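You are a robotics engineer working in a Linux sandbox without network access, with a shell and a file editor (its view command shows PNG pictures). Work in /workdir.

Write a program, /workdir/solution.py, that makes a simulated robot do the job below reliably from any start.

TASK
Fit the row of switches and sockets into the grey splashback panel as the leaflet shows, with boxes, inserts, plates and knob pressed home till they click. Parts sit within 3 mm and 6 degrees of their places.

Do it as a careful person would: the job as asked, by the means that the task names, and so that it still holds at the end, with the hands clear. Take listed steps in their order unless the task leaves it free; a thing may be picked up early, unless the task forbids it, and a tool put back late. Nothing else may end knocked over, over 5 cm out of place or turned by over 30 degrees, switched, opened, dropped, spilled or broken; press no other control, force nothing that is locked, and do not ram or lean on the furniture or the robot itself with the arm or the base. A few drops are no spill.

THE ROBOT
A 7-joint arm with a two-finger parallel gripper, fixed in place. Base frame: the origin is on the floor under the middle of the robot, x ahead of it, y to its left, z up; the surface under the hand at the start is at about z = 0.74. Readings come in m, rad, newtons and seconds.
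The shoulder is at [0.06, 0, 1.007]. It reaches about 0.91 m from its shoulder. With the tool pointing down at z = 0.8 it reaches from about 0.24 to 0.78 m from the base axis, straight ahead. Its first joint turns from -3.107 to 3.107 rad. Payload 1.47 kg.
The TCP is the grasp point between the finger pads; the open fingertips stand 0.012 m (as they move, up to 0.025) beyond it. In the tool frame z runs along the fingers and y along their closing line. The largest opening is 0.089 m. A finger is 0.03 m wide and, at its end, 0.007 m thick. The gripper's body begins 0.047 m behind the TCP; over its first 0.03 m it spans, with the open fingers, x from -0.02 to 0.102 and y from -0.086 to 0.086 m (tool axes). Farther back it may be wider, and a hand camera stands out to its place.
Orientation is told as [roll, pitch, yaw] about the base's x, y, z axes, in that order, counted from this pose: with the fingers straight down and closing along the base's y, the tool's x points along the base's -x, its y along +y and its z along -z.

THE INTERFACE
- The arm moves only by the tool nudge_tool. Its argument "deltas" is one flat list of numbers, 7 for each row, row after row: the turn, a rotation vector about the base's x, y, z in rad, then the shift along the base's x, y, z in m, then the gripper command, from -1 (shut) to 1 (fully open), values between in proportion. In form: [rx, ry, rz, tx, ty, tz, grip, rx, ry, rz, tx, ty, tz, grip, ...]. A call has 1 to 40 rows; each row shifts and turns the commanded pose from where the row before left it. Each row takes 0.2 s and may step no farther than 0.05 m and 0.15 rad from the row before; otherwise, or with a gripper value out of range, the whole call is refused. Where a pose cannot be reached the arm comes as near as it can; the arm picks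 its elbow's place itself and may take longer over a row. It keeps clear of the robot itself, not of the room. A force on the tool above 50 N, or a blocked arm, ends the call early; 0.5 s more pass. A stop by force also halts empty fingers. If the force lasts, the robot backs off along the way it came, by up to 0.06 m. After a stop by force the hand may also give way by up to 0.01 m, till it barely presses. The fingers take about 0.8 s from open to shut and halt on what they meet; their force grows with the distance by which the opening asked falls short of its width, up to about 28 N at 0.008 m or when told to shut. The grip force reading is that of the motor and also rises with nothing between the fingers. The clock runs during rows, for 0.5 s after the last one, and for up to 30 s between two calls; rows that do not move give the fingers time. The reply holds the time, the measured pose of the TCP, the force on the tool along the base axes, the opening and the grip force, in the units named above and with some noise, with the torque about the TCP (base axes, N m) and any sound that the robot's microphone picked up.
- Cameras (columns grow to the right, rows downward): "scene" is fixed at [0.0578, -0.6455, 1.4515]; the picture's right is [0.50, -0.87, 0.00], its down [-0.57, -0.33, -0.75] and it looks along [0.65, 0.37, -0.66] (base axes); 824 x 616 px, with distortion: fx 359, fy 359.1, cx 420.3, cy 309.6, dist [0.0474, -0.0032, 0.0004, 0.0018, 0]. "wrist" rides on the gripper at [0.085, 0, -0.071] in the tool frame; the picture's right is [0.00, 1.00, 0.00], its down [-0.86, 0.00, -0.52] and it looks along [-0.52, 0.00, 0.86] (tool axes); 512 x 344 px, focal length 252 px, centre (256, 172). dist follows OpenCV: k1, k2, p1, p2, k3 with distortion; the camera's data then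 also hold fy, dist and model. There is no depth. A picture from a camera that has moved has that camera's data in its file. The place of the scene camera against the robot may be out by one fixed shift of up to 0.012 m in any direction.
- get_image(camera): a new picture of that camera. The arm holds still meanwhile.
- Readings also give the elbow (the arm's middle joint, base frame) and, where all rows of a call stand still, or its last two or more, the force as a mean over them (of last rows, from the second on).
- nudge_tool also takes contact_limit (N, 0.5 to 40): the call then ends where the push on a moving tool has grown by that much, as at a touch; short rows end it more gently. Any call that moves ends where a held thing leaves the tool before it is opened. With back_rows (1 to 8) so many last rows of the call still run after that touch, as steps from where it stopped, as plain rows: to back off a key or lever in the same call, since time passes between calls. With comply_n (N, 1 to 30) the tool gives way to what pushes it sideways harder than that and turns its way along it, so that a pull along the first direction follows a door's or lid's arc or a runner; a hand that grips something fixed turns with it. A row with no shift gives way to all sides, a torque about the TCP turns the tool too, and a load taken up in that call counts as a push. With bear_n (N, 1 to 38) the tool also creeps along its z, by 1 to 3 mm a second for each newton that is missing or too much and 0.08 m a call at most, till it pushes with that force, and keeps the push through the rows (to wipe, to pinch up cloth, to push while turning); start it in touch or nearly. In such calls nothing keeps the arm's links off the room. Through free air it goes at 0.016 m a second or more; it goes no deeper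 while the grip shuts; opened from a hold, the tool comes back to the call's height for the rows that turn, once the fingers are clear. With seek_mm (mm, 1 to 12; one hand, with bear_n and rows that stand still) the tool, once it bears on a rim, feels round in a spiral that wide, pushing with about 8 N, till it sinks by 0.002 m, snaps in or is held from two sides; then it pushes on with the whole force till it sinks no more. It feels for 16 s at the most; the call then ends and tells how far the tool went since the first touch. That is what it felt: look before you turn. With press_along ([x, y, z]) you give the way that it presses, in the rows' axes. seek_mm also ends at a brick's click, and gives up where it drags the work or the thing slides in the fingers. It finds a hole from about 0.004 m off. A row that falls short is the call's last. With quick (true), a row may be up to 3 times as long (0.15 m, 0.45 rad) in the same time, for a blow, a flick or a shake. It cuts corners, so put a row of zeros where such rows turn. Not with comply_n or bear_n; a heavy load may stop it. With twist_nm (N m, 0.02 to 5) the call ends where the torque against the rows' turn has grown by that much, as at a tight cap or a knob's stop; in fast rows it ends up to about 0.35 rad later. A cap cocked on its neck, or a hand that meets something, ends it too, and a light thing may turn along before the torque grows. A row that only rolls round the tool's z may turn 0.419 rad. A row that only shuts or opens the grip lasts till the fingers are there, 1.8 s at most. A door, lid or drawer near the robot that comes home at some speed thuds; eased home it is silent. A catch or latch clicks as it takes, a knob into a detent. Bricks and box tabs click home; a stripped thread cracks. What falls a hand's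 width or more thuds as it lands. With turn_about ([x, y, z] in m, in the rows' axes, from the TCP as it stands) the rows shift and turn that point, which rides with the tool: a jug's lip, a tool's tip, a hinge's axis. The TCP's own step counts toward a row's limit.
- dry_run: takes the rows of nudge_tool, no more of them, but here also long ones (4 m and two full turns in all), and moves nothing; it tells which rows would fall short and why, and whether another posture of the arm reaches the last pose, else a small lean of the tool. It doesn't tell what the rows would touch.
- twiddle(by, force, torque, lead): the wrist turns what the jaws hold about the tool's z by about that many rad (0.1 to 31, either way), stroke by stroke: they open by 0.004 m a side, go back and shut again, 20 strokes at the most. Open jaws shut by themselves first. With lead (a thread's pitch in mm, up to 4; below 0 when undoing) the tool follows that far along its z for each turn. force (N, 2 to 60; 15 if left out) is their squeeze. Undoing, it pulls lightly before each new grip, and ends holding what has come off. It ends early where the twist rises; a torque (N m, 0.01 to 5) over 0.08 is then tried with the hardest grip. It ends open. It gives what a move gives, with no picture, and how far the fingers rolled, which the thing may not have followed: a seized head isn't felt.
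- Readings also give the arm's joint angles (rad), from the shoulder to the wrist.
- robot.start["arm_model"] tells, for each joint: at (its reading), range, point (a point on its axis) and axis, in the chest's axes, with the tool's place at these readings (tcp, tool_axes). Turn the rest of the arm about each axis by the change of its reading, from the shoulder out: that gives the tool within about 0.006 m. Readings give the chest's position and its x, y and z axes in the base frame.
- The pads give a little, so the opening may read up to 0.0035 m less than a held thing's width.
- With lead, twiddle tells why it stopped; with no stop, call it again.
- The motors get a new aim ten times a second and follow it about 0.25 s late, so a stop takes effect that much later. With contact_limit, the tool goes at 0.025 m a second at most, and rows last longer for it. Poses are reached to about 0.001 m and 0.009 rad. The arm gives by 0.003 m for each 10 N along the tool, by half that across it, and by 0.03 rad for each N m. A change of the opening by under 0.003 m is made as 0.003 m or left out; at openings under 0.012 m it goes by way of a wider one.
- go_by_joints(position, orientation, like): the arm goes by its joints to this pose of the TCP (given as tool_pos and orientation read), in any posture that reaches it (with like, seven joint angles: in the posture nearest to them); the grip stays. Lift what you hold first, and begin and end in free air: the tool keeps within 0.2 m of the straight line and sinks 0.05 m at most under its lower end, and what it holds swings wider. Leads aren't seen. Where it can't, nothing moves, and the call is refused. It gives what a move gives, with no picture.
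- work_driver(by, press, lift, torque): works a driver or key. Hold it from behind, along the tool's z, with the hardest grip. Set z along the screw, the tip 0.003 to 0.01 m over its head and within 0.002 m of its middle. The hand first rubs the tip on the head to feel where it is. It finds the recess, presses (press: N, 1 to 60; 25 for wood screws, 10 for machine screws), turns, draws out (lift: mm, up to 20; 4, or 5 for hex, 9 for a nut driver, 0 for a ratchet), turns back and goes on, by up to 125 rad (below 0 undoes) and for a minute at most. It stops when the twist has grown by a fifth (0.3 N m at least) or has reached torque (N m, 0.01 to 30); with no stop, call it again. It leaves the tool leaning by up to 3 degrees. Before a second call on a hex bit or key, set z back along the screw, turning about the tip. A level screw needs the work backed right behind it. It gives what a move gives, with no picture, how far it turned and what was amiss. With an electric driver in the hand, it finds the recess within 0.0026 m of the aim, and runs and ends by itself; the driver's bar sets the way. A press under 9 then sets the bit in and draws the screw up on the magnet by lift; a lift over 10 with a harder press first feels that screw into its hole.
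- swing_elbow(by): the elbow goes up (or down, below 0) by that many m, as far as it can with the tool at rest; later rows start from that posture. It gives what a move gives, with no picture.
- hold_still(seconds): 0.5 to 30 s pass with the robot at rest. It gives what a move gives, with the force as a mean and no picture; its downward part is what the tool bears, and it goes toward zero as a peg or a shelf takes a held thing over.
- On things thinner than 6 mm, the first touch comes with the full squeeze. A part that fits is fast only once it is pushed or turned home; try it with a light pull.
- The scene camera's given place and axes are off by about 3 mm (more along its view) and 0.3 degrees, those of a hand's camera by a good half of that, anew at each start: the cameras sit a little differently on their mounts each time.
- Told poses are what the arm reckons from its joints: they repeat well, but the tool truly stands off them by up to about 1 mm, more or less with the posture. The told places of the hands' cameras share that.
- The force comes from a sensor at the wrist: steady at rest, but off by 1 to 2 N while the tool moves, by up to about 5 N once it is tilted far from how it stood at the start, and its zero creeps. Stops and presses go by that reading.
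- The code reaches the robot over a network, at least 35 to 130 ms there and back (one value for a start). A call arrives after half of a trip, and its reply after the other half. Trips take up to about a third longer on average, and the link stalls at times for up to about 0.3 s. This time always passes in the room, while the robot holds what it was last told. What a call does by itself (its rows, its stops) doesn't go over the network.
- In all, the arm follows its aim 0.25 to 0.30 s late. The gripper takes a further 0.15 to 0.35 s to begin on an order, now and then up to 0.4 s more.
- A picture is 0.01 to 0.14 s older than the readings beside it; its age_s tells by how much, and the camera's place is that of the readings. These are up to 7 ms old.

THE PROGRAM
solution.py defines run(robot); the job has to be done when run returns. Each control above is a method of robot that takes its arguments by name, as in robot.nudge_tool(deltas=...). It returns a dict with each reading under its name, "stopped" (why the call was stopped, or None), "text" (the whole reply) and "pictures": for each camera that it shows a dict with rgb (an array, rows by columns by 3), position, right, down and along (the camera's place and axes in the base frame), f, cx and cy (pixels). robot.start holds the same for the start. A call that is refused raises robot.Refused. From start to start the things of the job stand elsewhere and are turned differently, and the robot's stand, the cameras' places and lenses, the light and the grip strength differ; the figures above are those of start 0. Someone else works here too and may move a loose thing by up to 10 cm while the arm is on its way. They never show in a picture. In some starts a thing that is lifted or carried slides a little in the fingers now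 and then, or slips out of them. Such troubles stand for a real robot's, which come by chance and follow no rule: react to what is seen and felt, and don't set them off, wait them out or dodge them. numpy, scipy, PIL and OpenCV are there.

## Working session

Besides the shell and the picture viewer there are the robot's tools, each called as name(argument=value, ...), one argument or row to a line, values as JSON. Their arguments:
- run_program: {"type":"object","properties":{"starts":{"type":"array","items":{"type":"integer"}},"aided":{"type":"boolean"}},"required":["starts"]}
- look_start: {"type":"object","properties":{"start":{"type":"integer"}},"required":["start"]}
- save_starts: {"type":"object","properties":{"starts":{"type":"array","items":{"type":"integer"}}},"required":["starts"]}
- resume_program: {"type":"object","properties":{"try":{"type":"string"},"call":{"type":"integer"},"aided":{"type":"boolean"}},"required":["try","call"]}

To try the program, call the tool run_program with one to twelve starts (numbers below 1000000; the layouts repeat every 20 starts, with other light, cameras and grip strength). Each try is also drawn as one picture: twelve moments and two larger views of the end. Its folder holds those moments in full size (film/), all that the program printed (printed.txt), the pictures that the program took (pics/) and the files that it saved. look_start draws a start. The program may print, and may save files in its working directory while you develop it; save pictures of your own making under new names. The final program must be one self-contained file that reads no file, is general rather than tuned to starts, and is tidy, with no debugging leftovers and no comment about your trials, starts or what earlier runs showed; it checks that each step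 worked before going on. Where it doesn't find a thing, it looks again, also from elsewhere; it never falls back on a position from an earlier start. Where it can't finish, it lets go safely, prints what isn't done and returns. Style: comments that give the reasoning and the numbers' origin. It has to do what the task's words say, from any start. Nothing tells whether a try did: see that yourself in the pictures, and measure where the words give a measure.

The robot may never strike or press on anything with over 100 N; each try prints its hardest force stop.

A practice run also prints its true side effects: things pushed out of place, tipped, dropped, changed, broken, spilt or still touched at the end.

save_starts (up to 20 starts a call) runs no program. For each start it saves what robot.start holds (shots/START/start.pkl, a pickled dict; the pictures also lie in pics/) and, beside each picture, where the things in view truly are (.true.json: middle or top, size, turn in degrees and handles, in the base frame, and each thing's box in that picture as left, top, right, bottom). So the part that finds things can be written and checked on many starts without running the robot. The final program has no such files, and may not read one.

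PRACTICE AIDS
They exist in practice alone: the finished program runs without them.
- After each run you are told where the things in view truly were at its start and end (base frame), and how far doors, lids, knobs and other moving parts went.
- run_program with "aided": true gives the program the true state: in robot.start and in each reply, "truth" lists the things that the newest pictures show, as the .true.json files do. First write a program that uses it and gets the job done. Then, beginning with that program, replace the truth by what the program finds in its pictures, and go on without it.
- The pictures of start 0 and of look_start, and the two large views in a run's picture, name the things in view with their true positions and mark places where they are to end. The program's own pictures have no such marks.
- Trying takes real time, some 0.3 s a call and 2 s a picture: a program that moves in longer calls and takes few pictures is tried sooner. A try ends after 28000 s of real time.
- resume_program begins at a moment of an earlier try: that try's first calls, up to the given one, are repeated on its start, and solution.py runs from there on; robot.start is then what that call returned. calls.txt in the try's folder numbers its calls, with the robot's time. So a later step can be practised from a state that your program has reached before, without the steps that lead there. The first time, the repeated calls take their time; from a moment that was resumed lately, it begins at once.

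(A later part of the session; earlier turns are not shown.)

View /workdir/runs/082_start213/film.png

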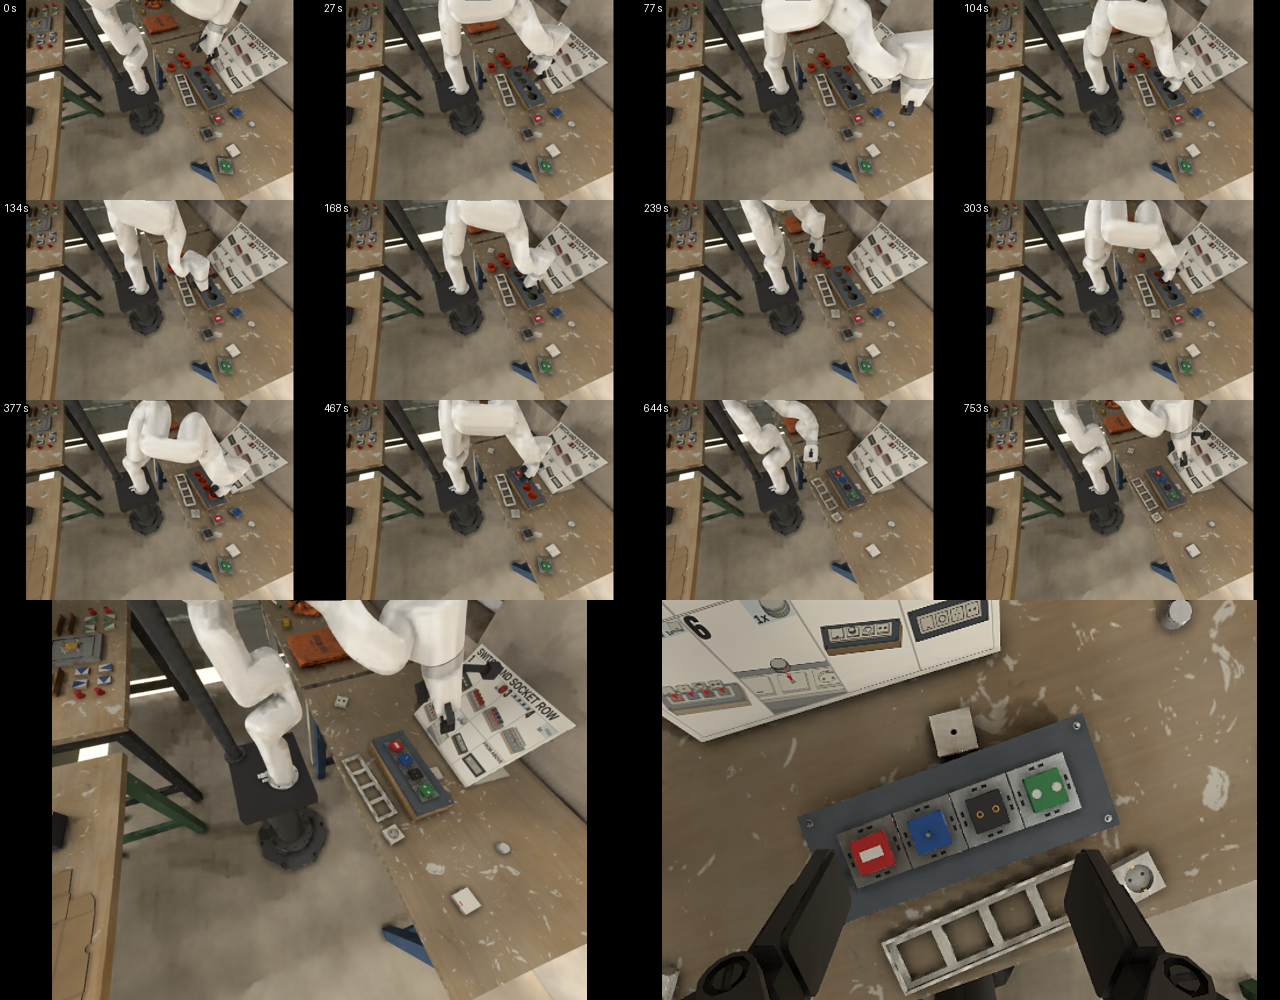

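```bash
cd /workdir; wc -l src/*.py; cat src/00_head.py src/10_arm.py src/20_parts.py
```

```text
   60 src/00_head.py
  188 src/10_arm.py
  178 src/20_parts.py
  281 src/30_vision.py
   59 src/35_measure.py
  178 src/40_bench.py
  208 src/50_handle.py
  179 src/55_cavity.py
  212 src/60_fit.py
 1543 total
"""Fit a row of four switches and sockets into the splashback panel, as its leaflet shows.

Everything is found with the hand camera.  The panel is fixed, so it is measured once, from
several sides, which also calibrates the camera's mount.  Each loose part is then looked at just
before it is gripped, measured again in the fingers above its place, lowered by feel, pressed
home and checked.  Lengths are in m, angles in rad, forces in N, all in the base frame unless
said otherwise.
"""
from collections import namedtuple
from itertools import product

import cv2
import numpy as np
from scipy.spatial import Delaunay
from scipy.spatial.transform import Rotation

UP = np.array([0.0, 0.0, 1.0])


def rot(vector):
    return Rotation.from_rotvec(vector).as_matrix()


def rot_z(angle):
    c, s = np.cos(angle), np.sin(angle)
    return np.array([[c, -s, 0.0], [s, c, 0.0], [0.0, 0.0, 1.0]])


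def turn_between(R_from, R_to):
    return Rotation.from_matrix(R_to @ R_from.T).as_rotvec()


def unit(angle):
    return np.array([np.cos(angle), np.sin(angle), 0.0])


def wrap(angle, period=2 * np.pi):
    return (angle + period / 2) % period - period / 2


def at_height(p, z):
    return np.array([p[0], p[1], z])


class Trouble(Exception):
    """A step did not come out as it should."""


class Missing(Trouble):
    """A part is not to be found, or cannot be got at."""


class Dropped(Trouble):
    """A part has left the fingers."""

    def __init__(self, thing):
        super().__init__(f"the {thing.kind.name} slipped out of the fingers")
        self.thing = thing


# ---------------------------------------------------------------------------------------------
# The arm.  Link lengths are those of robot.start["arm_model"].
# ---------------------------------------------------------------------------------------------
SHOULDER = np.array([0.06, 0.0, 1.007])
ARM_LENGTH = 0.649          # shoulder to wrist joint with the elbow straight
HAND_LENGTH = 0.247         # wrist joint to TCP along the tool's z ...
HAND_OFFSET = 0.076         # ... and across it
TWIST_LIMIT = 2.9           # the last joint ends at 3.05 either way
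MAX_OPENING = 0.0889
CAMERA_AT = np.array([0.085, 0.0, -0.071])
CAMERA_ALONG = np.array([-0.5176, 0.0, 0.8556])
ZERO_ORIENTATION = np.diag([-1.0, 1.0, -1.0])


def tool_axes(heading, lean=0.0, toward=None):
    """Fingers down with the camera on the `heading` side, their tips then swung by `lean`."""
    d = unit(heading if toward is None else toward)
    return rot(lean * np.cross(d, UP)) @ rot_z(heading) @ np.diag([1.0, -1.0, -1.0])


def azimuth(p):
    return np.arctan2(p[1] - SHOULDER[1], p[0] - SHOULDER[0])


def radius(p):
    return np.hypot(p[0] - SHOULDER[0], p[1] - SHOULDER[1])


def to_polar(p, R):
    """A pose as azimuth, radius, height, lean (2) and twist: what is safe to interpolate,
    since the arm then swings round its stand and never winds its last joint past the end."""
    az = azimuth(p)
    local = rot_z(-az) @ R
    axis = np.cross(-UP, local[:, 2])
    lean = axis / np.sinc(np.arccos(np.clip(-local[2, 2], -1, 1)) / np.pi)
    x = rot(-lean) @ local[:, 0]
    return np.array([az, radius(p), p[2], lean[0], lean[1], np.arctan2(x[1], x[0])])


def from_polar(c):
    p = at_height(SHOULDER + c[1] * unit(c[0]), c[2])
    return p, rot_z(c[0]) @ rot([c[3], c[4], 0.0]) @ tool_axes(c[5])


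def reachable(p, R, spare=0.008):
    wrist = p - HAND_LENGTH * R[:, 2] - SHOULDER
    along = wrist @ R[:, 2]
    across = np.linalg.norm(wrist - along * R[:, 2])
    return (np.hypot(along, across - HAND_OFFSET) < ARM_LENGTH - spare
            and min(radius(p), np.hypot(*wrist[:2])) > 0.24 and abs(to_polar(p, R)[5]) < TWIST_LIMIT)


def tip_length(opening):
    """How far the fingertips stand beyond the TCP.  They ride on 55 mm links, which gives the
    told 12 mm when open and 25 mm near shut."""
    return np.sqrt(0.055 ** 2 - (opening / 2 - 0.009) ** 2) - 0.030


def hand_points(opening):
    """Points on the outside of the fingers, the housing and the camera, in the tool's axes.
    A finger is 7 mm thick at its tip and, with its link, 0.45 mm thicker for each mm behind."""
    tip, points = tip_length(opening), []
    for side in (-1, 1):
        for x in np.linspace(-0.015, 0.015, 5):
            points.append((x, side * opening / 2, tip))
            points += [(x, side * (opening / 2 + 0.007 + 0.45 * back), tip - back)
                       for back in (0.0, 0.01, 0.02, 0.03, 0.04, 0.05, 0.065, 0.08)]
    for x, half, z in ((-0.027, 0.052, -0.047), (0.027, 0.052, -0.047), (-0.056, 0.04, -0.08),
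                       (-0.056, 0.04, -0.12), (0.07, 0.022, -0.06), (0.102, 0.022, -0.062),
                       (0.113, 0.022, -0.095), (0.06, 0.05, -0.16)):
        points += [(x, y, z) for y in np.linspace(-half, half, 5)]
    return np.array(points)


class Arm:
    """Moves to absolute poses.  The robot only takes steps, so the pose aimed at is kept here."""

    def __init__(self, robot):
        self.robot = robot
        self.grip = 1.0
        self.clicks = 0                 # catches heard to take, less those heard to let go
        self.read(robot.start)
        self.aim = self.p, self.R

    def read(self, reply):
        self.reply = reply
        self.p = np.array(reply["tool_pos"])
        self.R = Rotation.from_euler("xyz", reply["orientation"]).as_matrix() @ ZERO_ORIENTATION
        self.opening = reply["opening"]
        self.force = np.array(reply["contact_force"])
        heard = str(reply.get("heard"))
        self.clicks += heard.count("snap") + heard.count("click") - heard.count("pop")

    @property
    def tip_height(self):
        return self.p[2] + tip_length(self.opening) * self.R[2, 2]

    def send(self, rows, **options):
        """Runs rows of (turn, shift); tells whether all of them ran."""
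        for first in range(0, len(rows), 40):
            deltas = [float(x) for row in rows[first:first + 40] for x in (*row, self.grip)]
            self.read(self.robot.nudge_tool(deltas=deltas, **options))
            if self.reply["stopped"]:
                self.aim = self.p, self.R
                return False
        # Where the arm stands further from the aim than its load explains, the aim is wrong.
        give = 0.0015 + 0.0005 * np.linalg.norm(self.force)
        if (np.linalg.norm(self.p - self.aim[0]) > give
                or np.linalg.norm(turn_between(self.R, self.aim[1])) > 12 * give):
            self.aim = self.p, self.R
        return True

    def follow(self, poses, step=0.04, **options):
        rows = []
        for p, R in poses:
            shift, turn = p - self.aim[0], turn_between(self.aim[1], R)
            n = int(max(np.linalg.norm(shift) / step, np.linalg.norm(turn) / 0.14)) + 1
            rows += [np.r_[turn, shift] / n] * n
            self.aim = p, R
        return self.send(rows, **options)

    def line(self, p, R=None, **options):
        return self.follow([(p, self.aim[1] if R is None else R)], **options)

    def rise(self, by, **options):
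        return self.line(self.aim[0] + by * UP, **options)

    def feel_down(self, by, limit=4.0, step=0.003):
        """Goes down slowly; tells whether it got all the way without touching anything.  A stop
        comes about one step late, which adds 3 N for each mm of the step."""
        return self.rise(-by, step=step, contact_limit=limit)

    def settle(self, p, R):
        """Takes out what the arm is off by.  Its motors move in steps of about 0.5 mm."""
        for attempt in range(4):
            self.aim = self.p, self.R if attempt == 0 else R
            if not self.line(p, R, step=0.015) or np.linalg.norm((p - self.p)[:2]) < 0.0004:
                break

    def press(self, forces, done):
        """Pushes down with one force after the other until done(); gives the tips' height then.
        The arm gives up to 0.55 mm for each newton, and a quarter of that outward: so the push
        slants inward, and its aim is taken back at the end."""
        along = -UP - 0.23 * unit(azimuth(self.p))
        for force in forces:
            self.send([np.zeros(6)] * 4, bear_n=force, press_along=[float(x) for x in along])
            log('    bear', force, self.tip_height, self.force)
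            if done():
                break
        height = self.tip_height
        self.send([np.r_[0, 0, 0, -0.00055 * max(self.force[2], 0.0) * along] / 3] * 3)
        self.aim = self.p, self.R
        return height

    def bear(self, rows, force, along=-UP):
        """Runs rows while the tool keeps pushing with `force`; tells whether all of them ran."""
        done = self.send(rows, bear_n=float(force), press_along=[float(x) for x in along])
        self.aim = self.p, self.R
        return done

    def wait(self, seconds):
        """Lets the arm and the fingers come to rest, and goes on from where they then are."""
        self.send([np.zeros(6)] * int(seconds / 0.2))
        self.aim = self.p, self.R

    def rub(self, radius):
        """Drags what is under the fingertips round a circle.  Friction keeps the push sideways
        to about the 4 N that they bear with, which is too little to unseat anything."""
        path = [np.zeros(3)] * 3 + [radius * unit(a) for a in np.linspace(0, 2 * np.pi, 13)]
        self.send([np.r_[0, 0, 0, b - a] for a, b in zip(path, path[1:] + path[:1])], bear_n=4.0)
        self.aim = self.p, self.R

    def set_opening(self, opening):
        grip = float(np.clip(2 * opening / MAX_OPENING - 1, -1, 1))
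        if grip != self.grip:
            self.grip = grip
            self.send([np.zeros(6)])

    def unwind(self, p):
        """Takes the plain posture at p: elbow up, camera outward, last joint in mid range."""
        R = tool_axes(azimuth(p))
        orientation = Rotation.from_matrix(R @ ZERO_ORIENTATION).as_euler("xyz")
        self.read(self.robot.go_by_joints(
            position=[float(x) for x in p], orientation=[float(x) for x in orientation],
            like=[float(azimuth(p)), 0.0, 0.0, 1.9, 0.0, 1.3, 0.0]))
        self.aim = self.p, self.R


# ---------------------------------------------------------------------------------------------
# The parts.  Sizes are those of the kit (standard 71 mm pitch, 68 mm holes, 55 mm plates).
# A part's origin is the middle of its underside; fitted, its x runs along the row to the right.
# ---------------------------------------------------------------------------------------------
TABLE = 0.74
PANEL_HEIGHT = 0.057        # a 12 mm board on 45 mm battens
SLOTS = 0.071 * np.array([-1.5, -0.5, 0.5, 1.5])

# Mixes of R, G, B that are higher on a thing than round it.
WHITE, DARK = (0.0, 0.3, 0.7), (-0.3, -0.4, -0.3)
RED, GREEN, BLUE = (1.0, -1.0, 0.0), (-1.0, 1.0, 0.0), (-1.0, 0.0, 1.0)
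METAL, BRASS = (-0.7, 0.0, 1.0), (1.0, 0.0, -1.0)


def flat_distance(q, half):
    """From points to a circle or rectangle round the origin; below zero inside it."""
    if np.isscalar(half):
        return np.hypot(q[..., 0], q[..., 1]) - half
    x, y = np.abs(q[..., 0]) - half[0], np.abs(q[..., 1]) - half[1]
    return np.hypot(np.maximum(x, 0), np.maximum(y, 0)) + np.minimum(np.maximum(x, y), 0)


def ground_grid(centre, span, cell, z):
    ticks = cell * np.arange(-int(span / cell), int(span / cell) + 1)
    return np.stack(np.meshgrid(centre[0] + ticks, centre[1] + ticks, [z]), -1)[:, :, 0]


class Outline:
    """The upright wall of a solid (or of a hole in it), as points with outward normals."""

    def __init__(self, half, foot, top, mix, hole=False, x=0.0, slope=0.0, spacing=0.004):
        self.half, self.top, self.mix, self.hole = half, top, mix, hole
        self.middle = np.array([x, 0.0, 0.0])
        if np.isscalar(half):
            angles = np.linspace(0, 2 * np.pi, max(int(2 * np.pi * half / spacing), 32), False)
            normals = np.c_[np.cos(angles), np.sin(angles)]
            points = half * normals
        else:
            points, normals = [], []
            for n in np.array([[1, 0], [0, 1], [-1, 0], [0, -1]]):
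                t = n[::-1]
                length = abs(t @ half) - 0.003          # corners are blurred: keep off them
                for s in np.linspace(-length, length, int(2 * length / spacing) + 1):
                    points.append(n * half + s * t)
                    normals.append(n)
        self.feet = np.c_[points, np.full(len(points), foot)] + self.middle
        self.tops = np.c_[self.feet[:, :2], top + slope * self.feet[:, 1]]
        self.normals = np.c_[np.array(normals) * (-1 if hole else 1), np.zeros(len(points))]

    def distance(self, q):
        return flat_distance(q - self.middle, self.half) * (-1 if self.hole else 1)


class Face:
    """The marks on a part's top, which tell what it is and which way round it lies: spots of
    (x, y, radius or half sides) in which `mix` is high, within `half` of the middle."""

    def __init__(self, half, z, mix, spots):
        grid = ground_grid((0, 0), 0.028, 0.0015, z).reshape(-1, 3)
        self.points, self.mix = grid[flat_distance(grid, half) < 0], mix
        gap = np.min([flat_distance(self.points - [x, y, 0], size) for x, y, size in spots], 0)
        self.pattern = np.clip(0.5 - gap / 0.004, 0, 1)     # soft, as the pictures are


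# How a part is fitted.  It is gripped over `width` with the fingertips `tips` above its
# underside, which they must leave free for what it goes into.  That underside may land on the rim
# of its place at height `rim` above the bench, is past that at `caught`, is let go at `release`
# and ends up at `seat`.  It is pressed home, fingers `spread` apart, on a face `pad` above it.
Fit = namedtuple("Fit", "width tips rim caught release seat spread pad")


class Kind:
    """What is known of a kind of part.  `half` is its radius or its half sides, `colour` the
    class of its top, `ways` how many of its four quarter turns fit its place."""

    def __init__(self, name, half, height, colour, outlines, face=None, ways=4, fit=None):
        self.name, self.half, self.height, self.fit = name, half, height, fit
        self.colour, self.outlines, self.face, self.ways = colour, outlines, face, ways
        self.round = np.isscalar(half)
        self.repeats = np.pi / 2 if self.round or half[0] == half[1] else np.pi


def insert_kind(colour, mix, top, marks=None):
    face = marks and Face((0.018, 0.018), 0.036, *marks)
    return Kind(colour + " insert", (0.035, 0.035), 0.036 if marks else 0.052, colour,
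                [Outline((0.0207, 0.0207), 0.0265, top, mix),
                 Outline((0.0349, 0.0349), 0.0246, 0.026, METAL)], face, 2 if marks else 4,
                Fit(0.0415, 0.028, 0.059, 0.053, 0.0365, 0.035, 0.0 if marks else 0.015, 0.0362))


def plate_kind(name, top, face, ways, slope=0.0, rim=0.0713, spread=0.0):
    return Kind(name + " plate", (0.0275, 0.0275), top + 0.0275 * slope, "white",
                [Outline((0.0274, 0.0274), 0.0005, top, WHITE, slope=slope)], face, ways,
                Fit(0.055, 0.0065, rim, 0.0699, 0.0653, 0.064, spread, top))


def pair(x, radius):
    return [(-x, 0.0, radius), (x, 0.0, radius)]


PANEL = Kind("panel", (0.18, 0.07), PANEL_HEIGHT, "slate",
             [Outline((0.18, 0.07), 0.045, PANEL_HEIGHT, BLUE, spacing=0.008)]
             + [Outline(0.0337, 0.045, PANEL_HEIGHT, BLUE, hole=True, x=x, spacing=0.006)
                for x in SLOTS])
BOX = Kind("box", 0.035, 0.037, "orange", [Outline(0.035, 0.036, 0.037, RED)],
           fit=Fit(0.0695, 0.022, 0.057, 0.025, 0.023, 0.0217, 0.0, 0.0035))
# Held by its rim a box swings at a touch, and let fall askew it can slip right through its hole.
# So it is fitted from inside: fingertips on its floor, knuckles spread against its mouth.  These
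# are the openings with which the fingers go in, at which they halt, and that is asked of them.
BOX_ENTRY, BOX_HOLD, BOX_SPREAD = 0.024, 0.0325, 0.04
INSERTS = [insert_kind("red", RED, 0.036, (WHITE, [(0.0, 0.0, (0.0135, 0.0063))])),
           insert_kind("blue", BLUE, 0.036),
           insert_kind("black", DARK, 0.035, (BRASS, pair(0.0095, 0.004))),
           insert_kind("green", GREEN, 0.035, (WHITE, pair(0.012, 0.005)))]
FRAME = Kind("cover frame", (0.1475, 0.041), 0.012, "white",
             [Outline((0.1477, 0.0412), 0.001, 0.012, WHITE, spacing=0.008)]
             + [Outline((0.028, 0.028), 0.004, 0.012, WHITE, hole=True, x=x, spacing=0.008)
                for x in SLOTS], ways=2,
             fit=Fit(0.015, 0.0075, 0.072, 0.068, 0.0655, 0.057, 0.0, 0.012))
PLATES = [plate_kind("rocker", 0.0138, Face((0.024, 0.024), 0.0135, RED,
                                            [(0.0, -0.02, (0.006, 0.0015))]), 1, slope=0.045),
          plate_kind("dimmer", 0.0125, Face((0.023, 0.023), 0.0125, DARK, [(0.0, 0.0, 0.004)]), 4,
                     rim=0.08, spread=0.015),
          plate_kind("socket", 0.0153, Face(0.014, 0.0085, DARK, pair(0.0095, 0.0025)), 2),
          plate_kind("aerial", 0.0153, Face((0.023, 0.023), 0.0153, DARK, pair(0.012, 0.0063)), 2)]
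KNOB = Kind("knob", 0.016, 0.015, "white", [Outline(0.0158, 0.0005, 0.014, WHITE)],
            fit=Fit(0.0315, 0.003, 0.087, 0.084, 0.0783, 0.077, 0.0, 0.0148))
# From close by the knob's wall mirrors the bench, and only its top disc has clear edges.
CLOSE_UP = {KNOB: Kind("knob", 0.016, 0.015, "white", [Outline(0.0145, 0.0145, 0.015, WHITE)])}
# The leaflet is an A3 sheet on a stand.  All that lies behind it counts as part of it.
LEAFLET = Kind("leaflet", (0.22, 0.16), 0.005, "white", [])
LEAFLET_SLOPE = np.radians(60)


class Thing:
    """A part of some kind at some pose."""

    def __init__(self, kind, p, R):
        self.kind, self.p, self.R = kind, np.array(p, float), R
        self.visible = 0.0      # the share of its outline that the last picture showed,
        self.match = 0.0        # the share of that which lay on an edge,
        self.likeness = 0.0     # and how like this kind its top looked

    @property
    def score(self):
        return self.match * min(self.likeness / 0.7, 1.0) * (0.8 + 0.2 * self.visible)

    @property
    def yaw(self):
        return np.arctan2(self.R[1, 0], self.R[0, 0])

    def world(self, points):
        return self.p + np.asarray(points) @ self.R.T

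    def local(self, points):
        return (np.asarray(points) - self.p) @ self.R

    def moved(self, p, R):
        """Where it is when the frame that its pose is told in stands at p, R."""
        return Thing(self.kind, p + R @ self.p, R @ self.R)

    def seen_from(self, p, R):
        return Thing(self.kind, (self.p - p) @ R, R.T @ self.R)

    def corners(self):
        half = np.ones(2) * self.kind.half
        count = 2 + int(half[0] / 0.02)
        return self.world([(x, y, 0.0) for x in np.linspace(-half[0], half[0], count)
                           for y in (-half[1], 0.0, half[1])])

    def distance(self, points):
        """From points to the prism round this thing; below zero inside it."""
        q = self.local(points)
        flat = flat_distance(q, self.kind.half)
        above = q[..., 2] - self.kind.height
        return np.where(above > 0, np.hypot(np.maximum(flat, 0), above), flat)
```

```bash
cd /workdir; cat src/40_bench.py; cat tmp/mk.sh; cat tmp/dev.py; cat tmp/L
```

```text
# ---------------------------------------------------------------------------------------------
# The bench: what lies where, and how to move the hand over it.
# ---------------------------------------------------------------------------------------------
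GROUPS = [[BOX], *[[kind] for kind in INSERTS], [FRAME], PLATES, [KNOB]]    # by shared outline


class Bench:
    def __init__(self, robot):
        self.robot, self.arm = robot, Arm(robot)
        self.gains, self.mount = None, np.zeros(6)
        self.panel = self.leaflet = self.ground = None
        self.loose, self.fitted = [], []
        self.held = None                # the part in the fingers, in the tool's axes,
        self.hold = 0.0                 # and the opening at which they halted on it
        self.surveys = 0

    def look(self):
        picture = self.robot.get_image(camera="wrist")["pictures"]["wrist"]
        gains = white_balance([picture]) if self.gains is None else self.gains
        return View(picture, (self.arm.p, self.arm.R), self.arm.opening, gains, self.mount)

    def look_down(self, az, r):
        """A picture from 0.36 m above the bench; this lean turns the camera straight down."""
        self.travel(*from_polar(np.array([az, r, TABLE + 0.3, 0.0, -0.5, 0.0])))
        return self.look()

    def still_wanted(self, kind):
        return (4 if kind is BOX else 1) - sum(thing.kind is kind for thing in self.fitted)

    def candidates(self, kind):
        return sorted((t for t in self.loose if t.kind is kind), key=lambda t: -t.score)

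    def obstacles(self, but=None):
        """All that stands on the bench; of doubtful sightings only as many as there are parts."""
        loose = [thing for group in GROUPS for kind in group
                 for thing in self.candidates(kind)[:self.still_wanted(kind)]]
        return [thing for thing in [self.panel, self.leaflet, *self.fitted, *loose]
                if thing is not None and thing is not but]

    def clearance(self, points, obstacles):
        return min(thing.distance(points).min() for thing in obstacles)

    def body(self):
        points = hand_points(self.arm.opening)
        return points if self.held is None else np.vstack([points, self.held.corners()])

    def route(self, p, R, bulge):
        """Poses along an arc to p, R, drawn in by `bulge`, each as low as clears what is under
        it.  An empty hand stays above all loose parts, in case one has been moved."""
        start, end, body = to_polar(*self.arm.aim), to_polar(p, R), self.body()
        change = np.abs(end - start)
        length = np.hypot(change[0] * max(start[1], end[1]), change[1]) + 2 * bulge
        turn = np.linalg.norm(change[3:5]) + abs((end - start)[[0, 5]].sum())
        n = int(max(length / (0.035 if self.held is None else 0.02), turn / 0.13)) + 1
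        stations = np.linspace(start, end, n + 1)
        stations[:, 1] -= bulge * np.sin(np.linspace(0, np.pi, n + 1))
        poses = [from_polar(c) for c in stations]
        points = np.array([q + body @ axes.T for q, axes in poses])
        floor = np.full(points.shape[:2], TABLE + (0.075 if self.held is None else 0.045))
        for thing in self.obstacles(but=self.leaflet):
            near = flat_distance(thing.local(points), thing.kind.half) < 0.03
            floor[near] = np.maximum(floor[near], thing.p[2] + thing.kind.height + 0.012)
        heights = stations[:, 2] + np.maximum((floor - points[..., 2]).max(1), 0)
        apart = np.abs(np.subtract.outer(np.arange(n + 1), np.arange(n + 1)))
        heights = (heights - 0.015 * apart).max(1)          # climb ahead of what is high
        return [(at_height(q, z), axes) for (q, axes), z in zip(poses, heights)]

    def travel(self, p, R):
        """Up, over and down to p, R, keeping off the leaflet."""
        body = self.body()

        def room(route):
            points = np.array([q + body @ axes.T for q, axes in route[1:-1] or route])
            return self.leaflet.distance(points).min() if self.leaflet else 1.0

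        routes = [self.route(p, R, 0.0)]
        for bulge in (0.03, 0.07, 0.12):
            if room(routes[-1]) < 0.015:
                routes.append(self.route(p, R, bulge))
        arrived = self.arm.follow(max(routes, key=room) + [(p, R)])
        self.check_hold()
        if not arrived:
            raise Trouble("the arm was stopped on its way")

    def check_hold(self):
        arm = self.arm
        if self.held is None or abs(arm.opening - self.hold) < 0.0055:
            return
        arm.wait(1.0)
        if 0.003 < arm.opening < self.hold:
            # The fingers have caught it again, at some thinner place higher up.
            self.held.p, self.hold = self.held.p + 0.025 * UP, arm.opening
            raise Trouble(f"the {self.held.kind.name} has slid down in the fingers")
        thing, self.held = self.held.moved(arm.p, arm.R), None
        raise Dropped(thing)

    def measure_panel(self):
        """Finds the panel and the leaflet, and calibrates the camera on the panel."""
        arm = self.arm
        arm.line(at_height(arm.p, max(arm.p[2], TABLE + 0.32)))
        ahead = azimuth(arm.p)
        arm.unwind(at_height(SHOULDER + 0.45 * unit(ahead), TABLE + 0.32))
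        for r, turn in product((0.5, 0.6, 0.42), (0.0, -0.4, 0.4, -0.8, 0.8, -1.2, 1.2, -1.6, 1.6)):
            self.panel = find_panel(self.look_down(ahead + turn, r))
            if self.panel:
                break
        else:
            raise Trouble("the panel is not to be seen")
        for r in (0.55, 0.62, 0.68):
            view = self.look_down(azimuth(self.panel.p), r)
            panel = self.panel = find_panel(view) or self.panel
            self.leaflet = find_leaflet(view, panel)
            if self.leaflet:
                break

        # Views from three sides part the mount's errors from the panel's place; one that leans
        # and one from nearer by part its shift from its turn.
        back, views = panel.yaw + np.pi / 2, []
        for turn, lean, distance in ((0.0, 0.35, 0.25), (1.57, 0.0, 0.27), (0.0, 0.0, 0.27),
                                     (-1.57, 0.0, 0.27), (0.0, 0.0, 0.2)):
            R = tool_axes(back + turn, lean)
            p = panel.p + PANEL_HEIGHT * UP - R @ (distance * CAMERA_ALONG + CAMERA_AT)
            if reachable(p, R):
                self.travel(p, R)
                views.append(self.look())

        # A light touch on the board gives its height as the arm reckons it.
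        arm.set_opening(0.0)
        self.travel(panel.world([0.0, -0.052, PANEL_HEIGHT + 0.012 + tip_length(0.0)]),
                    tool_axes(back))
        if arm.feel_down(0.02) or abs(arm.tip_height - TABLE - PANEL_HEIGHT) > 0.005:
            raise Trouble("the panel is not where it was seen")
        panel.p[2] = arm.tip_height - PANEL_HEIGHT
        arm.rise(0.02)
        self.mount = calibrate(views, panel)
        self.gains = white_balance([view.picture for view in views])

    def survey(self):
        """Looks over the whole bench, each time from other places."""
        self.arm.set_opening(MAX_OPENING)
        turns = azimuth(self.panel.p) + 0.42 * np.arange(-2, 3) + (0, 0.2, -0.2)[self.surveys % 3]
        near = (0.5, 0.44, 0.55)[self.surveys % 3]
        self.surveys += 1
        for r, azimuths in ((near, turns), (0.66, turns[::-1])):
            for az in azimuths:
                view = self.look_down(az, r)
                self.notice(view, view.at, 0.36)
        if self.ground is None:         # wherever a part has lain there is bench to put one on
            self.ground = Delaunay(np.vstack([t.corners() if t is self.panel else t.p
                                              for t in self.obstacles(but=self.leaflet)])[:, :2])

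    def off_ground(self, points):
        return self.ground.find_simplex(points[..., :2]) < 0

    def look_around(self, p):
        self.arm.set_opening(MAX_OPENING)
        return self.notice(self.look_down(azimuth(p), np.clip(radius(p), 0.36, 0.68)), p, 0.2)

    def notice(self, view, centre, span):
        """Brings the list of loose parts up to date round `centre`; gives those seen now."""
        seen = [thing for group in GROUPS if any(map(self.still_wanted, group))
                for thing in view.find(group, centre, span, self.panel.p[2], [self.panel])
                if self.still_wanted(thing.kind) and thing.score > 0.35
                and not (self.leaflet and self.leaflet.distance(thing.p) < 0)]
        for old in self.loose:
            # What is not found again where it should be in plain sight becomes doubtful.
            if (np.abs(old.p - centre)[:2].max() < span - 0.04
                    and view.sees(old.corners() + old.kind.height * UP, [self.panel]).all()):
                old.match *= 0.6
        for thing in sorted(seen, key=lambda t: -t.score):
            clash = [old for old in self.loose
                     if min(old.distance(thing.p), thing.distance(old.p)) < 0.005]
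            if all(old.score < thing.score + 0.3 * (old.kind is thing.kind) for old in clash):
                self.loose = [old for old in self.loose if old not in clash] + [thing]
        self.loose = [thing for thing in self.loose if thing.score > 0.15]
        return [thing for thing in seen if thing in self.loose]


#!/bin/bash
# usage: mk.sh [-r RUN CALL] [experiment.py ...] -> solution.py = library + harness (+ experiment)
cd /workdir
cat src/[0-8]*.py tmp/dev.py > solution.py
if [ "$1" = "-r" ]; then echo "_RESUME=('$2',$3)" >> solution.py; shift 3; fi
if [ $# -gt 0 ]; then cat "$@" >> solution.py; fi
python3 -c "import ast;ast.parse(open('/workdir/solution.py').read())"

# ------------------------------------------------------------------ dev harness
import pickle,time,traceback,functools
np.set_printoptions(precision=1,suppress=True,linewidth=200)
_L=open('log.txt','w'); _D={'n':0,'calls':0,'truth':None,'job':None,'t':0}
def _f(x):
    if isinstance(x,(float,np.floating)): return '%.4f'%x
    return str(x)
def log(*a): print('[%d|%.0f]'%(_D['calls'],_D['t']),*map(_f,a),file=_L,flush=True)
_print=print
def print(*a,**k):
    _print(*a,**k)
    if 'file' not in k: log('PRINT',*a)
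class _Robot:
    def __init__(s,r): s._r=r; s.start=r.start; s.Refused=r.Refused
    def __getattr__(s,name):
        f=getattr(s._r,name)
        def g(**k):
            r=f(**k); _D['calls']+=1; _D['t']=r.get('t',_D['t'])
            if 'truth' in r: _D['truth']=r['truth']
            st=r.get('stopped')
            if st and 'changed by as much' not in st: log('STOPPED',name,st[:230])
            if r.get('heard') and r['heard']!='snap': log('heard',r['heard'])
            if 'short' in r['text'] and not st: log('TEXT',r['text'].split('chest axes')[-1].split('\n',1)[-1][:400].replace('\n',' / '))
            if name=='get_image':
                j=_D['job']; _D['n']+=1; a=j.arm; who=[f.name for f in traceback.extract_stack()[:-1] if f.name not in('look','w','look_down')][-1]
                pickle.dump(dict(pic=r['pictures'][k['camera']],truth=r.get('truth'),reply={k:v for k,v in a.reply.items() if k not in('truth','pictures')},tag=who,mount=j.mount,gains=j.gains,panel=j.panel and (j.panel.p,j.panel.R),held=j.held and (j.held.kind.name,j.held.p,j.held.R),fitted=[(t.kind.name,t.p) for t in j.fitted]),open('d_%03d_%s.pkl'%(_D['n'],who),'wb'))
            return r
        return g
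def _true(thing):
    key=thing.kind.name.split(); T=[t for t in _D['truth'] or [] if key[0] in t['name'] and key[-1] in t['name']]
    if not T: return None
    return min(T,key=lambda t:np.linalg.norm(t['centre']-thing.p))
def _err(thing):
    t=_true(thing)
    if t is None: return 'no truth'
    e=np.array(t['centre'])-thing.world([0,0,thing.kind.height/2])
    return 'true-est %s yaw %.1f tilt %s'%(_D['job'].panel.R.T@e*1e3,0 if thing.kind.round else np.degrees(wrap(np.radians(t['yaw'])-thing.yaw,2*np.pi/thing.kind.ways)),t['tilt'])
def _after(cls,name,fn):
    f=getattr(cls,name)
    def w(self,*a,**k):
        t0=time.time(); before=self.held if hasattr(self,'held') else None
        try: r=f(self,*a,**k)
        except Trouble as e: log('TROUBLE in',name,e); raise
        fn(self,r,a,before,time.time()-t0); return r
    setattr(cls,name,w)
def _mp(s,r,a,b,dt):
    log('panel',s.panel.p*1e3,'yaw',s.panel.yaw,'mount',s.mount*1e3,'gains',np.round(s.gains,3)*100,'%.0fs'%dt)
_after(Fitter,'measure_panel',_mp)
def _sv(s,r,a,b,dt):
    log('survey %.0fs'%dt,[(t.kind.name[:5],round(float(t.score),2)) for t in s.loose])
_after(Fitter,'survey',_sv)
def _ap(s,r,a,b,dt):
    if not r: log('approach',a[0].kind.name,'NOT THERE'); return
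    t,g=r; c=to_polar(g.p,g.R)
    log('approach #%d'%_D['n'],t.kind.name,'score %.2f'%t.score,_err(t),'r %.2f lean %.2f twist %.2f'%(c[1],np.hypot(c[3],c[4]),c[5]),'open %.0f'%(g.opening*1e3),'upright' if g.upright else 'RELOCATE','%.1fs'%dt)
_after(Fitter,'approach',_ap)
_after(Fitter,'grip',lambda s,r,a,b,dt:log('  grip %.1f'%(s.arm.opening*1e3),'F',s.arm.force,'q',np.array(s.arm.reply['joint angles'])))
def _mh(s,r,a,b,dt):
    t=s.held.moved(s.arm.p,s.arm.R)
    log('  held #%d'%_D['n'],r,'shift',(s.held.p-b.p)*1e3,'turn',turn_between(b.R,s.held.R)*1e3,_err(t),'open %.1f'%(s.arm.opening*1e3))
_after(Fitter,'measure_held',_mh)
def _li(s,r,a,b,dt):
    t=s.held.moved(s.arm.p,s.arm.R); log('  lower',r,a[0].local(t.p)*1e3,'F',s.arm.force)
_after(Fitter,'lower_in',_li)
_after(Fitter,'press_home',lambda s,r,a,b,dt:log('  pressed',_err(a[0])))
_after(Fitter,'lay_aside',lambda s,r,a,b,dt:log('  laid aside at',s.panel.local(s.loose[-1].p)*1e3))
import io,os
_KINDS={k.name:k for k in [BOX,FRAME,KNOB,PANEL,LEAFLET,*INSERTS,*PLATES]}
def _pack(x):
    if isinstance(x,Thing): return ('THING',x.kind.name,{k:_pack(v) for k,v in x.__dict__.items() if k!='kind'})
    if isinstance(x,list): return [_pack(y) for y in x]
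    return x
def _unpack(x):
    if isinstance(x,tuple) and len(x)==3 and isinstance(x[0],str) and x[0]=='THING':
        t=Thing(_KINDS[x[1]],np.zeros(3),np.eye(3)); t.__dict__.update({k:_unpack(v) for k,v in x[2].items()}); return t
    if isinstance(x,list): return [_unpack(y) for y in x]
    return x
def _snap(s,why):
    n=_D['calls']; pickle.dump(({k:_pack(v) for k,v in s.__dict__.items() if k not in('robot','arm')},s.arm.aim,s.arm.grip,s.arm.clicks),open('s_%04d.pkl'%n,'wb')); log('SNAP',n,why)
def _before(cls,name,fn):
    f=getattr(cls,name)
    def w(self,*a,**k): fn(self,a); return f(self,*a,**k)
    setattr(cls,name,w)
_before(Fitter,'fit_part',lambda s,a:_snap(s,'fit_part '+a[0].kind.name))
_RESUME=None
def _st(*a): pass
_init=Fitter.__init__
def _i(s,robot):
    _D['job']=s; _init(s,robot)
    if _RESUME:
        import glob
        st,s.arm.aim,s.arm.grip,*c=pickle.load(open(glob.glob('/workdir/runs/%s*/s_%04d.pkl'%_RESUME)[0],'rb')); s.arm.clicks=c[0] if c else sum(f[1]!='cover frame' for f in st['fitted'])
        s.__dict__.update({k:_unpack(v) for k,v in st.items()}); _D['calls']=_RESUME[1]
Fitter.__init__=_i
_run=run
def run(robot):
    t0=time.time()
    try: _run(_Robot(robot))
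    except Exception: log(traceback.format_exc()); raise
    j=_D['job']; bad=[]
    if j.panel: j.look_down(azimuth(j.panel.p),radius(j.panel.p))
    if _D['truth']:
        L=[t for t in _D['truth'] if t['name']=='leaflet']
        if L and j.leaflet: log('leaflet est-true',j.panel.R.T@(j.leaflet.p-L[0]['centre'])*1e3,'yaw',np.degrees(wrap(j.leaflet.yaw-np.radians(L[0]['yaw']),np.pi)))
        for step in [STEPS[8:]]:
            for kind,x in step:
                g=Thing(kind,j.panel.world([x,0,kind.fit.seat]),j.panel.R); t=_true(g); log('final',kind.name,_err(g),t and t['foot_top_z'])
                if t is None or np.linalg.norm(t['centre']-g.world([0,0,kind.height/2]))>0.0026 or t['tilt']>1 or (not kind.round and abs(wrap(np.radians(t['yaw'])-g.yaw,2*np.pi/kind.ways))>.05): bad.append(kind.name)
    log('RESULT','fitted',len(j.fitted),'clicks',j.arm.clicks,'bad',bad,'real %.0fs'%(time.time()-t0))
#!/bin/bash
# usage: L [run] [grep] -> log of a run (default: last)
d=$(ls -d /workdir/runs/${1:-}* | tail -1); grep -E "${2:-.}" $d/log.txt | cut -c1-${3:-220}
```

```bash
cd /workdir; cat src/50_handle.py
```

```text
# ---------------------------------------------------------------------------------------------
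# Gripping.  A part is fitted from an upright grip.  One that lies out of reach of that, or too
# near something else, is first taken with a leaning or off-centre grip and laid on a free spot.
# ---------------------------------------------------------------------------------------------
HOVER = 0.09                # the last look at a part is from this far above its grip
Grasp = namedtuple("Grasp", "p R opening upright inside")


class Handler(Bench):
    def fitting_axes(self, held, goal):
        """The tool's axes that bring a held part to `goal`, the least twisted of those in reach."""
        if held.kind.round:
            level = rot(np.cross(held.R[:, 2], -UP))        # undoes a tilt in the fingers
            options = [tool_axes(self.panel.yaw + np.pi / 2) @ level]
        else:
            options = [goal.R @ rot_z(2 * np.pi * way / held.kind.ways) @ held.R.T
                       for way in range(held.kind.ways)]
        options = [(abs(to_polar(goal.p, R)[5]), R) for R in options]
        twist, R = min(options, key=lambda option: option[0])
        return R if twist < TWIST_LIMIT - 0.3 else None

    def grip_pose(self, thing, heading, lean, shift):
        """Where the pads cover the part's middle (moved by `shift`) with their lowest corner at
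        the height that the kind allows."""
        kind, R = thing.kind, tool_axes(heading, lean)
        low = kind.fit.tips if lean == 0 or kind in INSERTS else kind.fit.tips / 2 + 0.001
        depth, slope = kind.outlines[0].top - low, np.tan(abs(lean)) + 1e-6
        inward = (min(depth / slope, 0.03 * np.cos(lean)) - depth * slope) / 2
        side = 1.0 if lean >= 0 else -1.0
        corner = thing.p + (shift - side * inward) * unit(heading) + low * UP
        return corner - R @ [-side * 0.015, 0.0, tip_length(kind.fit.width)], R

    def plan_grasp(self, thing, goal):
        """The best free grip on a part that is to go to `goal`, or None."""
        kind, width = thing.kind, thing.kind.fit.width
        obstacles = [o for o in self.obstacles(but=thing) if o.distance(thing.p) < 0.2]
        if kind.round:
            headings, skews, shifts = azimuth(thing.p) + np.arange(-11, 12) / 4, [0.0], [0.0, 0.007]
        else:
            headings = thing.yaw + np.arange(np.pi / 2, 2.4 * np.pi, kind.repeats)
            skews, shifts = [0.0, 0.15, -0.15, 0.3, -0.3], [0.0, 0.007, 0.014]
        shifts = shifts + [-shift for shift in shifts[1:]]
        for upright in (True, False):
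            best, least, inside = None, np.inf, upright and kind is BOX
            openings = [BOX_ENTRY] if inside else [width + 0.016, width + 0.008]
            hands = [hand_points(BOX_HOLD if inside else opening) for opening in openings]
            for heading, skew, lean, shift in product(
                    headings, [0.0] if upright else skews,
                    [0.0] if upright else np.arange(-7, 8) * 0.14, [0.0] if inside else shifts):
                p, R = self.grip_pose(thing, heading + skew, lean, shift)
                if inside:
                    p = thing.p + (kind.fit.pad + tip_length(BOX_ENTRY)) * UP
                cost = (2 * abs(lean) + 4 * abs(skew) + 60 * abs(shift)
                        + 0.2 * abs(to_polar(p, R)[5]))
                if cost > least or not (reachable(p, R) and reachable(p + 0.07 * UP, R)):
                    continue
                if upright:
                    fitting = self.fitting_axes(thing.seen_from(p, R), goal)
                    if fitting is None or abs(shift) > 0.01:
                        continue
                    cost += 0.2 * abs(to_polar(goal.p, fitting)[5])
                # The part should not be hidden behind the panel in the last look at it.
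                cost += 1.5 * np.mean(screened(thing.corners(), p + HOVER * UP + R @ CAMERA_AT,
                                               self.panel))
                for opening, hand in zip(openings, hands):
                    points = p + hand @ R.T
                    room = min([0.012] + [o.distance(points).min() for o in obstacles])
                    total = cost + 120 * (0.012 - room) + 75 * (openings[0] - opening)
                    if room > 0.002 and points[-40:, 2].min() > TABLE + 0.012 and total < least:
                        best, least = Grasp(p, R, opening, upright, inside), total
            if best:
                return best
        return None

    def drag(self, path, heading, turn=0.0):
        """Drags a part along `path`, which lies on its top, with the shut fingers."""
        arm = self.arm
        arm.set_opening(0.0)
        self.travel(path[0] + (0.062 + tip_length(0.0)) * UP, tool_axes(heading - turn / 2))
        if not arm.feel_down(0.07, step=0.004) and abs(arm.tip_height - path[0][2]) < 0.009:
            arm.bear([np.zeros(6)] * 2 + [np.r_[turn * UP / len(path), step]
                                          for step in np.diff(path, axis=0)], 4.0)
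        arm.rise(0.065, step=0.02)

    def make_room(self, thing):
        """Drags a part that cannot be gripped where it lies a little way into the open."""
        obstacles, top = self.obstacles(but=thing), thing.kind.outlines[0].top * UP
        ways = [np.linspace(0, 0.04, 11)[:, None] * unit(a) for a in np.arange(0, 2 * np.pi, 0.3)]

        def merit(way):
            room = [self.clearance(thing.corners() + shift, obstacles) for shift in way[1:]]
            return min(room) + room[-1] - 0.1 * self.off_ground(thing.p + way[-1])

        way = max(ways, key=merit)
        self.drag(thing.p + top + way, azimuth(thing.p))
        thing.p = thing.p + way[-1]

    def approach(self, thing, goal):
        """Goes over a part and looks at it again, until the grip suits what is seen.  Gives the
        part and the grip, or None if it is not there."""
        grasp = self.plan_grasp(thing, goal)
        for _ in range(4):
            if grasp is None:
                self.make_room(thing)
                self.look_around(thing.p)
                return None
            self.arm.set_opening(MAX_OPENING)
            self.travel(grasp.p + HOVER * UP, grasp.R)
            seen = [t for t in self.notice(self.look(), thing.p, 0.16) if t.kind is thing.kind]
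            if not seen:
                self.loose = [t for t in self.loose if t is not thing]
                return None
            thing = max(seen, key=lambda t: t.score - 3 * np.linalg.norm(t.p - thing.p))
            last, grasp = grasp, self.plan_grasp(thing, goal)
            if grasp and thing.score > 0.55 and np.linalg.norm(grasp.p - last.p) < 0.03:
                return thing, grasp
        self.loose.remove(thing)
        return None

    def grip(self, thing, grasp):
        """Lowers the fingers round or into the part, moves them onto it and checks the hold."""
        arm, name = self.arm, thing.kind.name
        width, asked = (BOX_HOLD, BOX_SPREAD) if grasp.inside else (thing.kind.fit.width, 0.0)
        arm.set_opening(grasp.opening)
        self.travel(grasp.p + 0.055 * UP, grasp.R)
        if arm.line(grasp.p + 0.003 * grasp.inside * UP, step=0.005, contact_limit=6.0):
            if grasp.inside:
                arm.feel_down(0.006, step=0.002)
        if arm.p[2] > grasp.p[2] + 0.002:
            arm.rise(0.05)
            raise Trouble(f"the fingers met something on their way to the {name}")
        arm.set_opening(asked)
        if abs(arm.opening - width) > 0.005:
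            arm.set_opening(grasp.opening if grasp.inside else max(grasp.opening, arm.opening + 0.006))
            arm.rise(0.05)
            raise Trouble(f"the fingers did not take the {name} as they should")
        self.loose = [t for t in self.loose if t is not thing]
        # The fingers centre the part and square it up.
        held = thing.seen_from(arm.p, arm.R)
        held.p[1] = 0.0
        if grasp.inside:
            held.p[0] = 0.0
        if not thing.kind.round:
            askew = wrap(thing.yaw - np.arctan2(arm.R[1, 1], arm.R[0, 1]), np.pi / 2)
            held.R = arm.R.T @ rot_z(-askew) @ thing.R
        self.held, self.hold = held, arm.opening

    def let_go(self):
        """Takes the fingers off the part and lifts them; gives the part."""
        arm = self.arm
        thing, self.held = self.held.moved(arm.p, arm.R), None
        inside = thing.kind is BOX and self.hold < 0.05
        arm.set_opening(BOX_ENTRY if inside else min(arm.opening + 0.008, MAX_OPENING))
        arm.rise(0.045 if inside else 0.03, step=0.01)
        return thing

    def set_down(self):
        """Lowers the held part onto the nearest spot with room round it for an upright grip;
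        gives that spot."""
        arm, thing = self.arm, self.held.moved(self.arm.p, self.arm.R)
        obstacles, stance = self.obstacles(), to_polar(*arm.aim)
        hang = thing.p[2] - thing.corners()[:, 2].min()
        spots = ground_grid(self.panel.p, 0.7, 0.02, self.panel.p[2]).reshape(-1, 3)
        reach = np.linalg.norm((spots - SHOULDER)[:, :2], axis=1)
        room = np.min([o.distance(spots) for o in obstacles], 0) - np.max(thing.kind.half)
        cost = np.linalg.norm(spots - thing.p, axis=1) - 8 * np.minimum(room, 0.055)
        usable = ~self.off_ground(spots) & (reach < 0.69) & (room > 0.01)
        for spot in spots[usable][np.argsort(cost[usable])]:
            R = rot_z(azimuth(spot) - stance[0]) @ arm.aim[1]
            p = spot + hang * UP - R @ self.held.p
            if reachable(p, R) and self.clearance(p + self.body() @ R.T, obstacles) > 0.008:
                break
        else:
            raise Trouble(f"there is no free spot for the {thing.kind.name}")
        self.travel(p + 0.012 * UP, R)
        arm.feel_down(0.045, limit=3.0)
        self.check_hold()
        return spot

    def lay_aside(self):
        spot = self.set_down()
        thing = self.let_go()
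        thing = Thing(thing.kind, at_height(thing.p, spot[2]), rot_z(thing.yaw))
        thing.match = thing.likeness = thing.visible = 1.0
        self.loose.append(thing)

    def fetch(self, goal):
        """Ends with a part of the goal's kind in an upright grip."""
        surveys = 0
        for _ in range(12):
            candidates = self.candidates(goal.kind)
            if not candidates:
                if surveys == 2:
                    break
                surveys += 1
                self.survey()
                continue
            # Of the boxes, take the one nearest to the robot: that makes room for the others.
            sure = candidates[:self.still_wanted(goal.kind)]
            found = self.approach(min(sure, key=lambda t: radius(t.p) - t.score), goal)
            if found:
                self.grip(*found)
                if found[1].upright:
                    return
                self.lay_aside()
        raise Missing(f"the {goal.kind.name} is not to be found")
```

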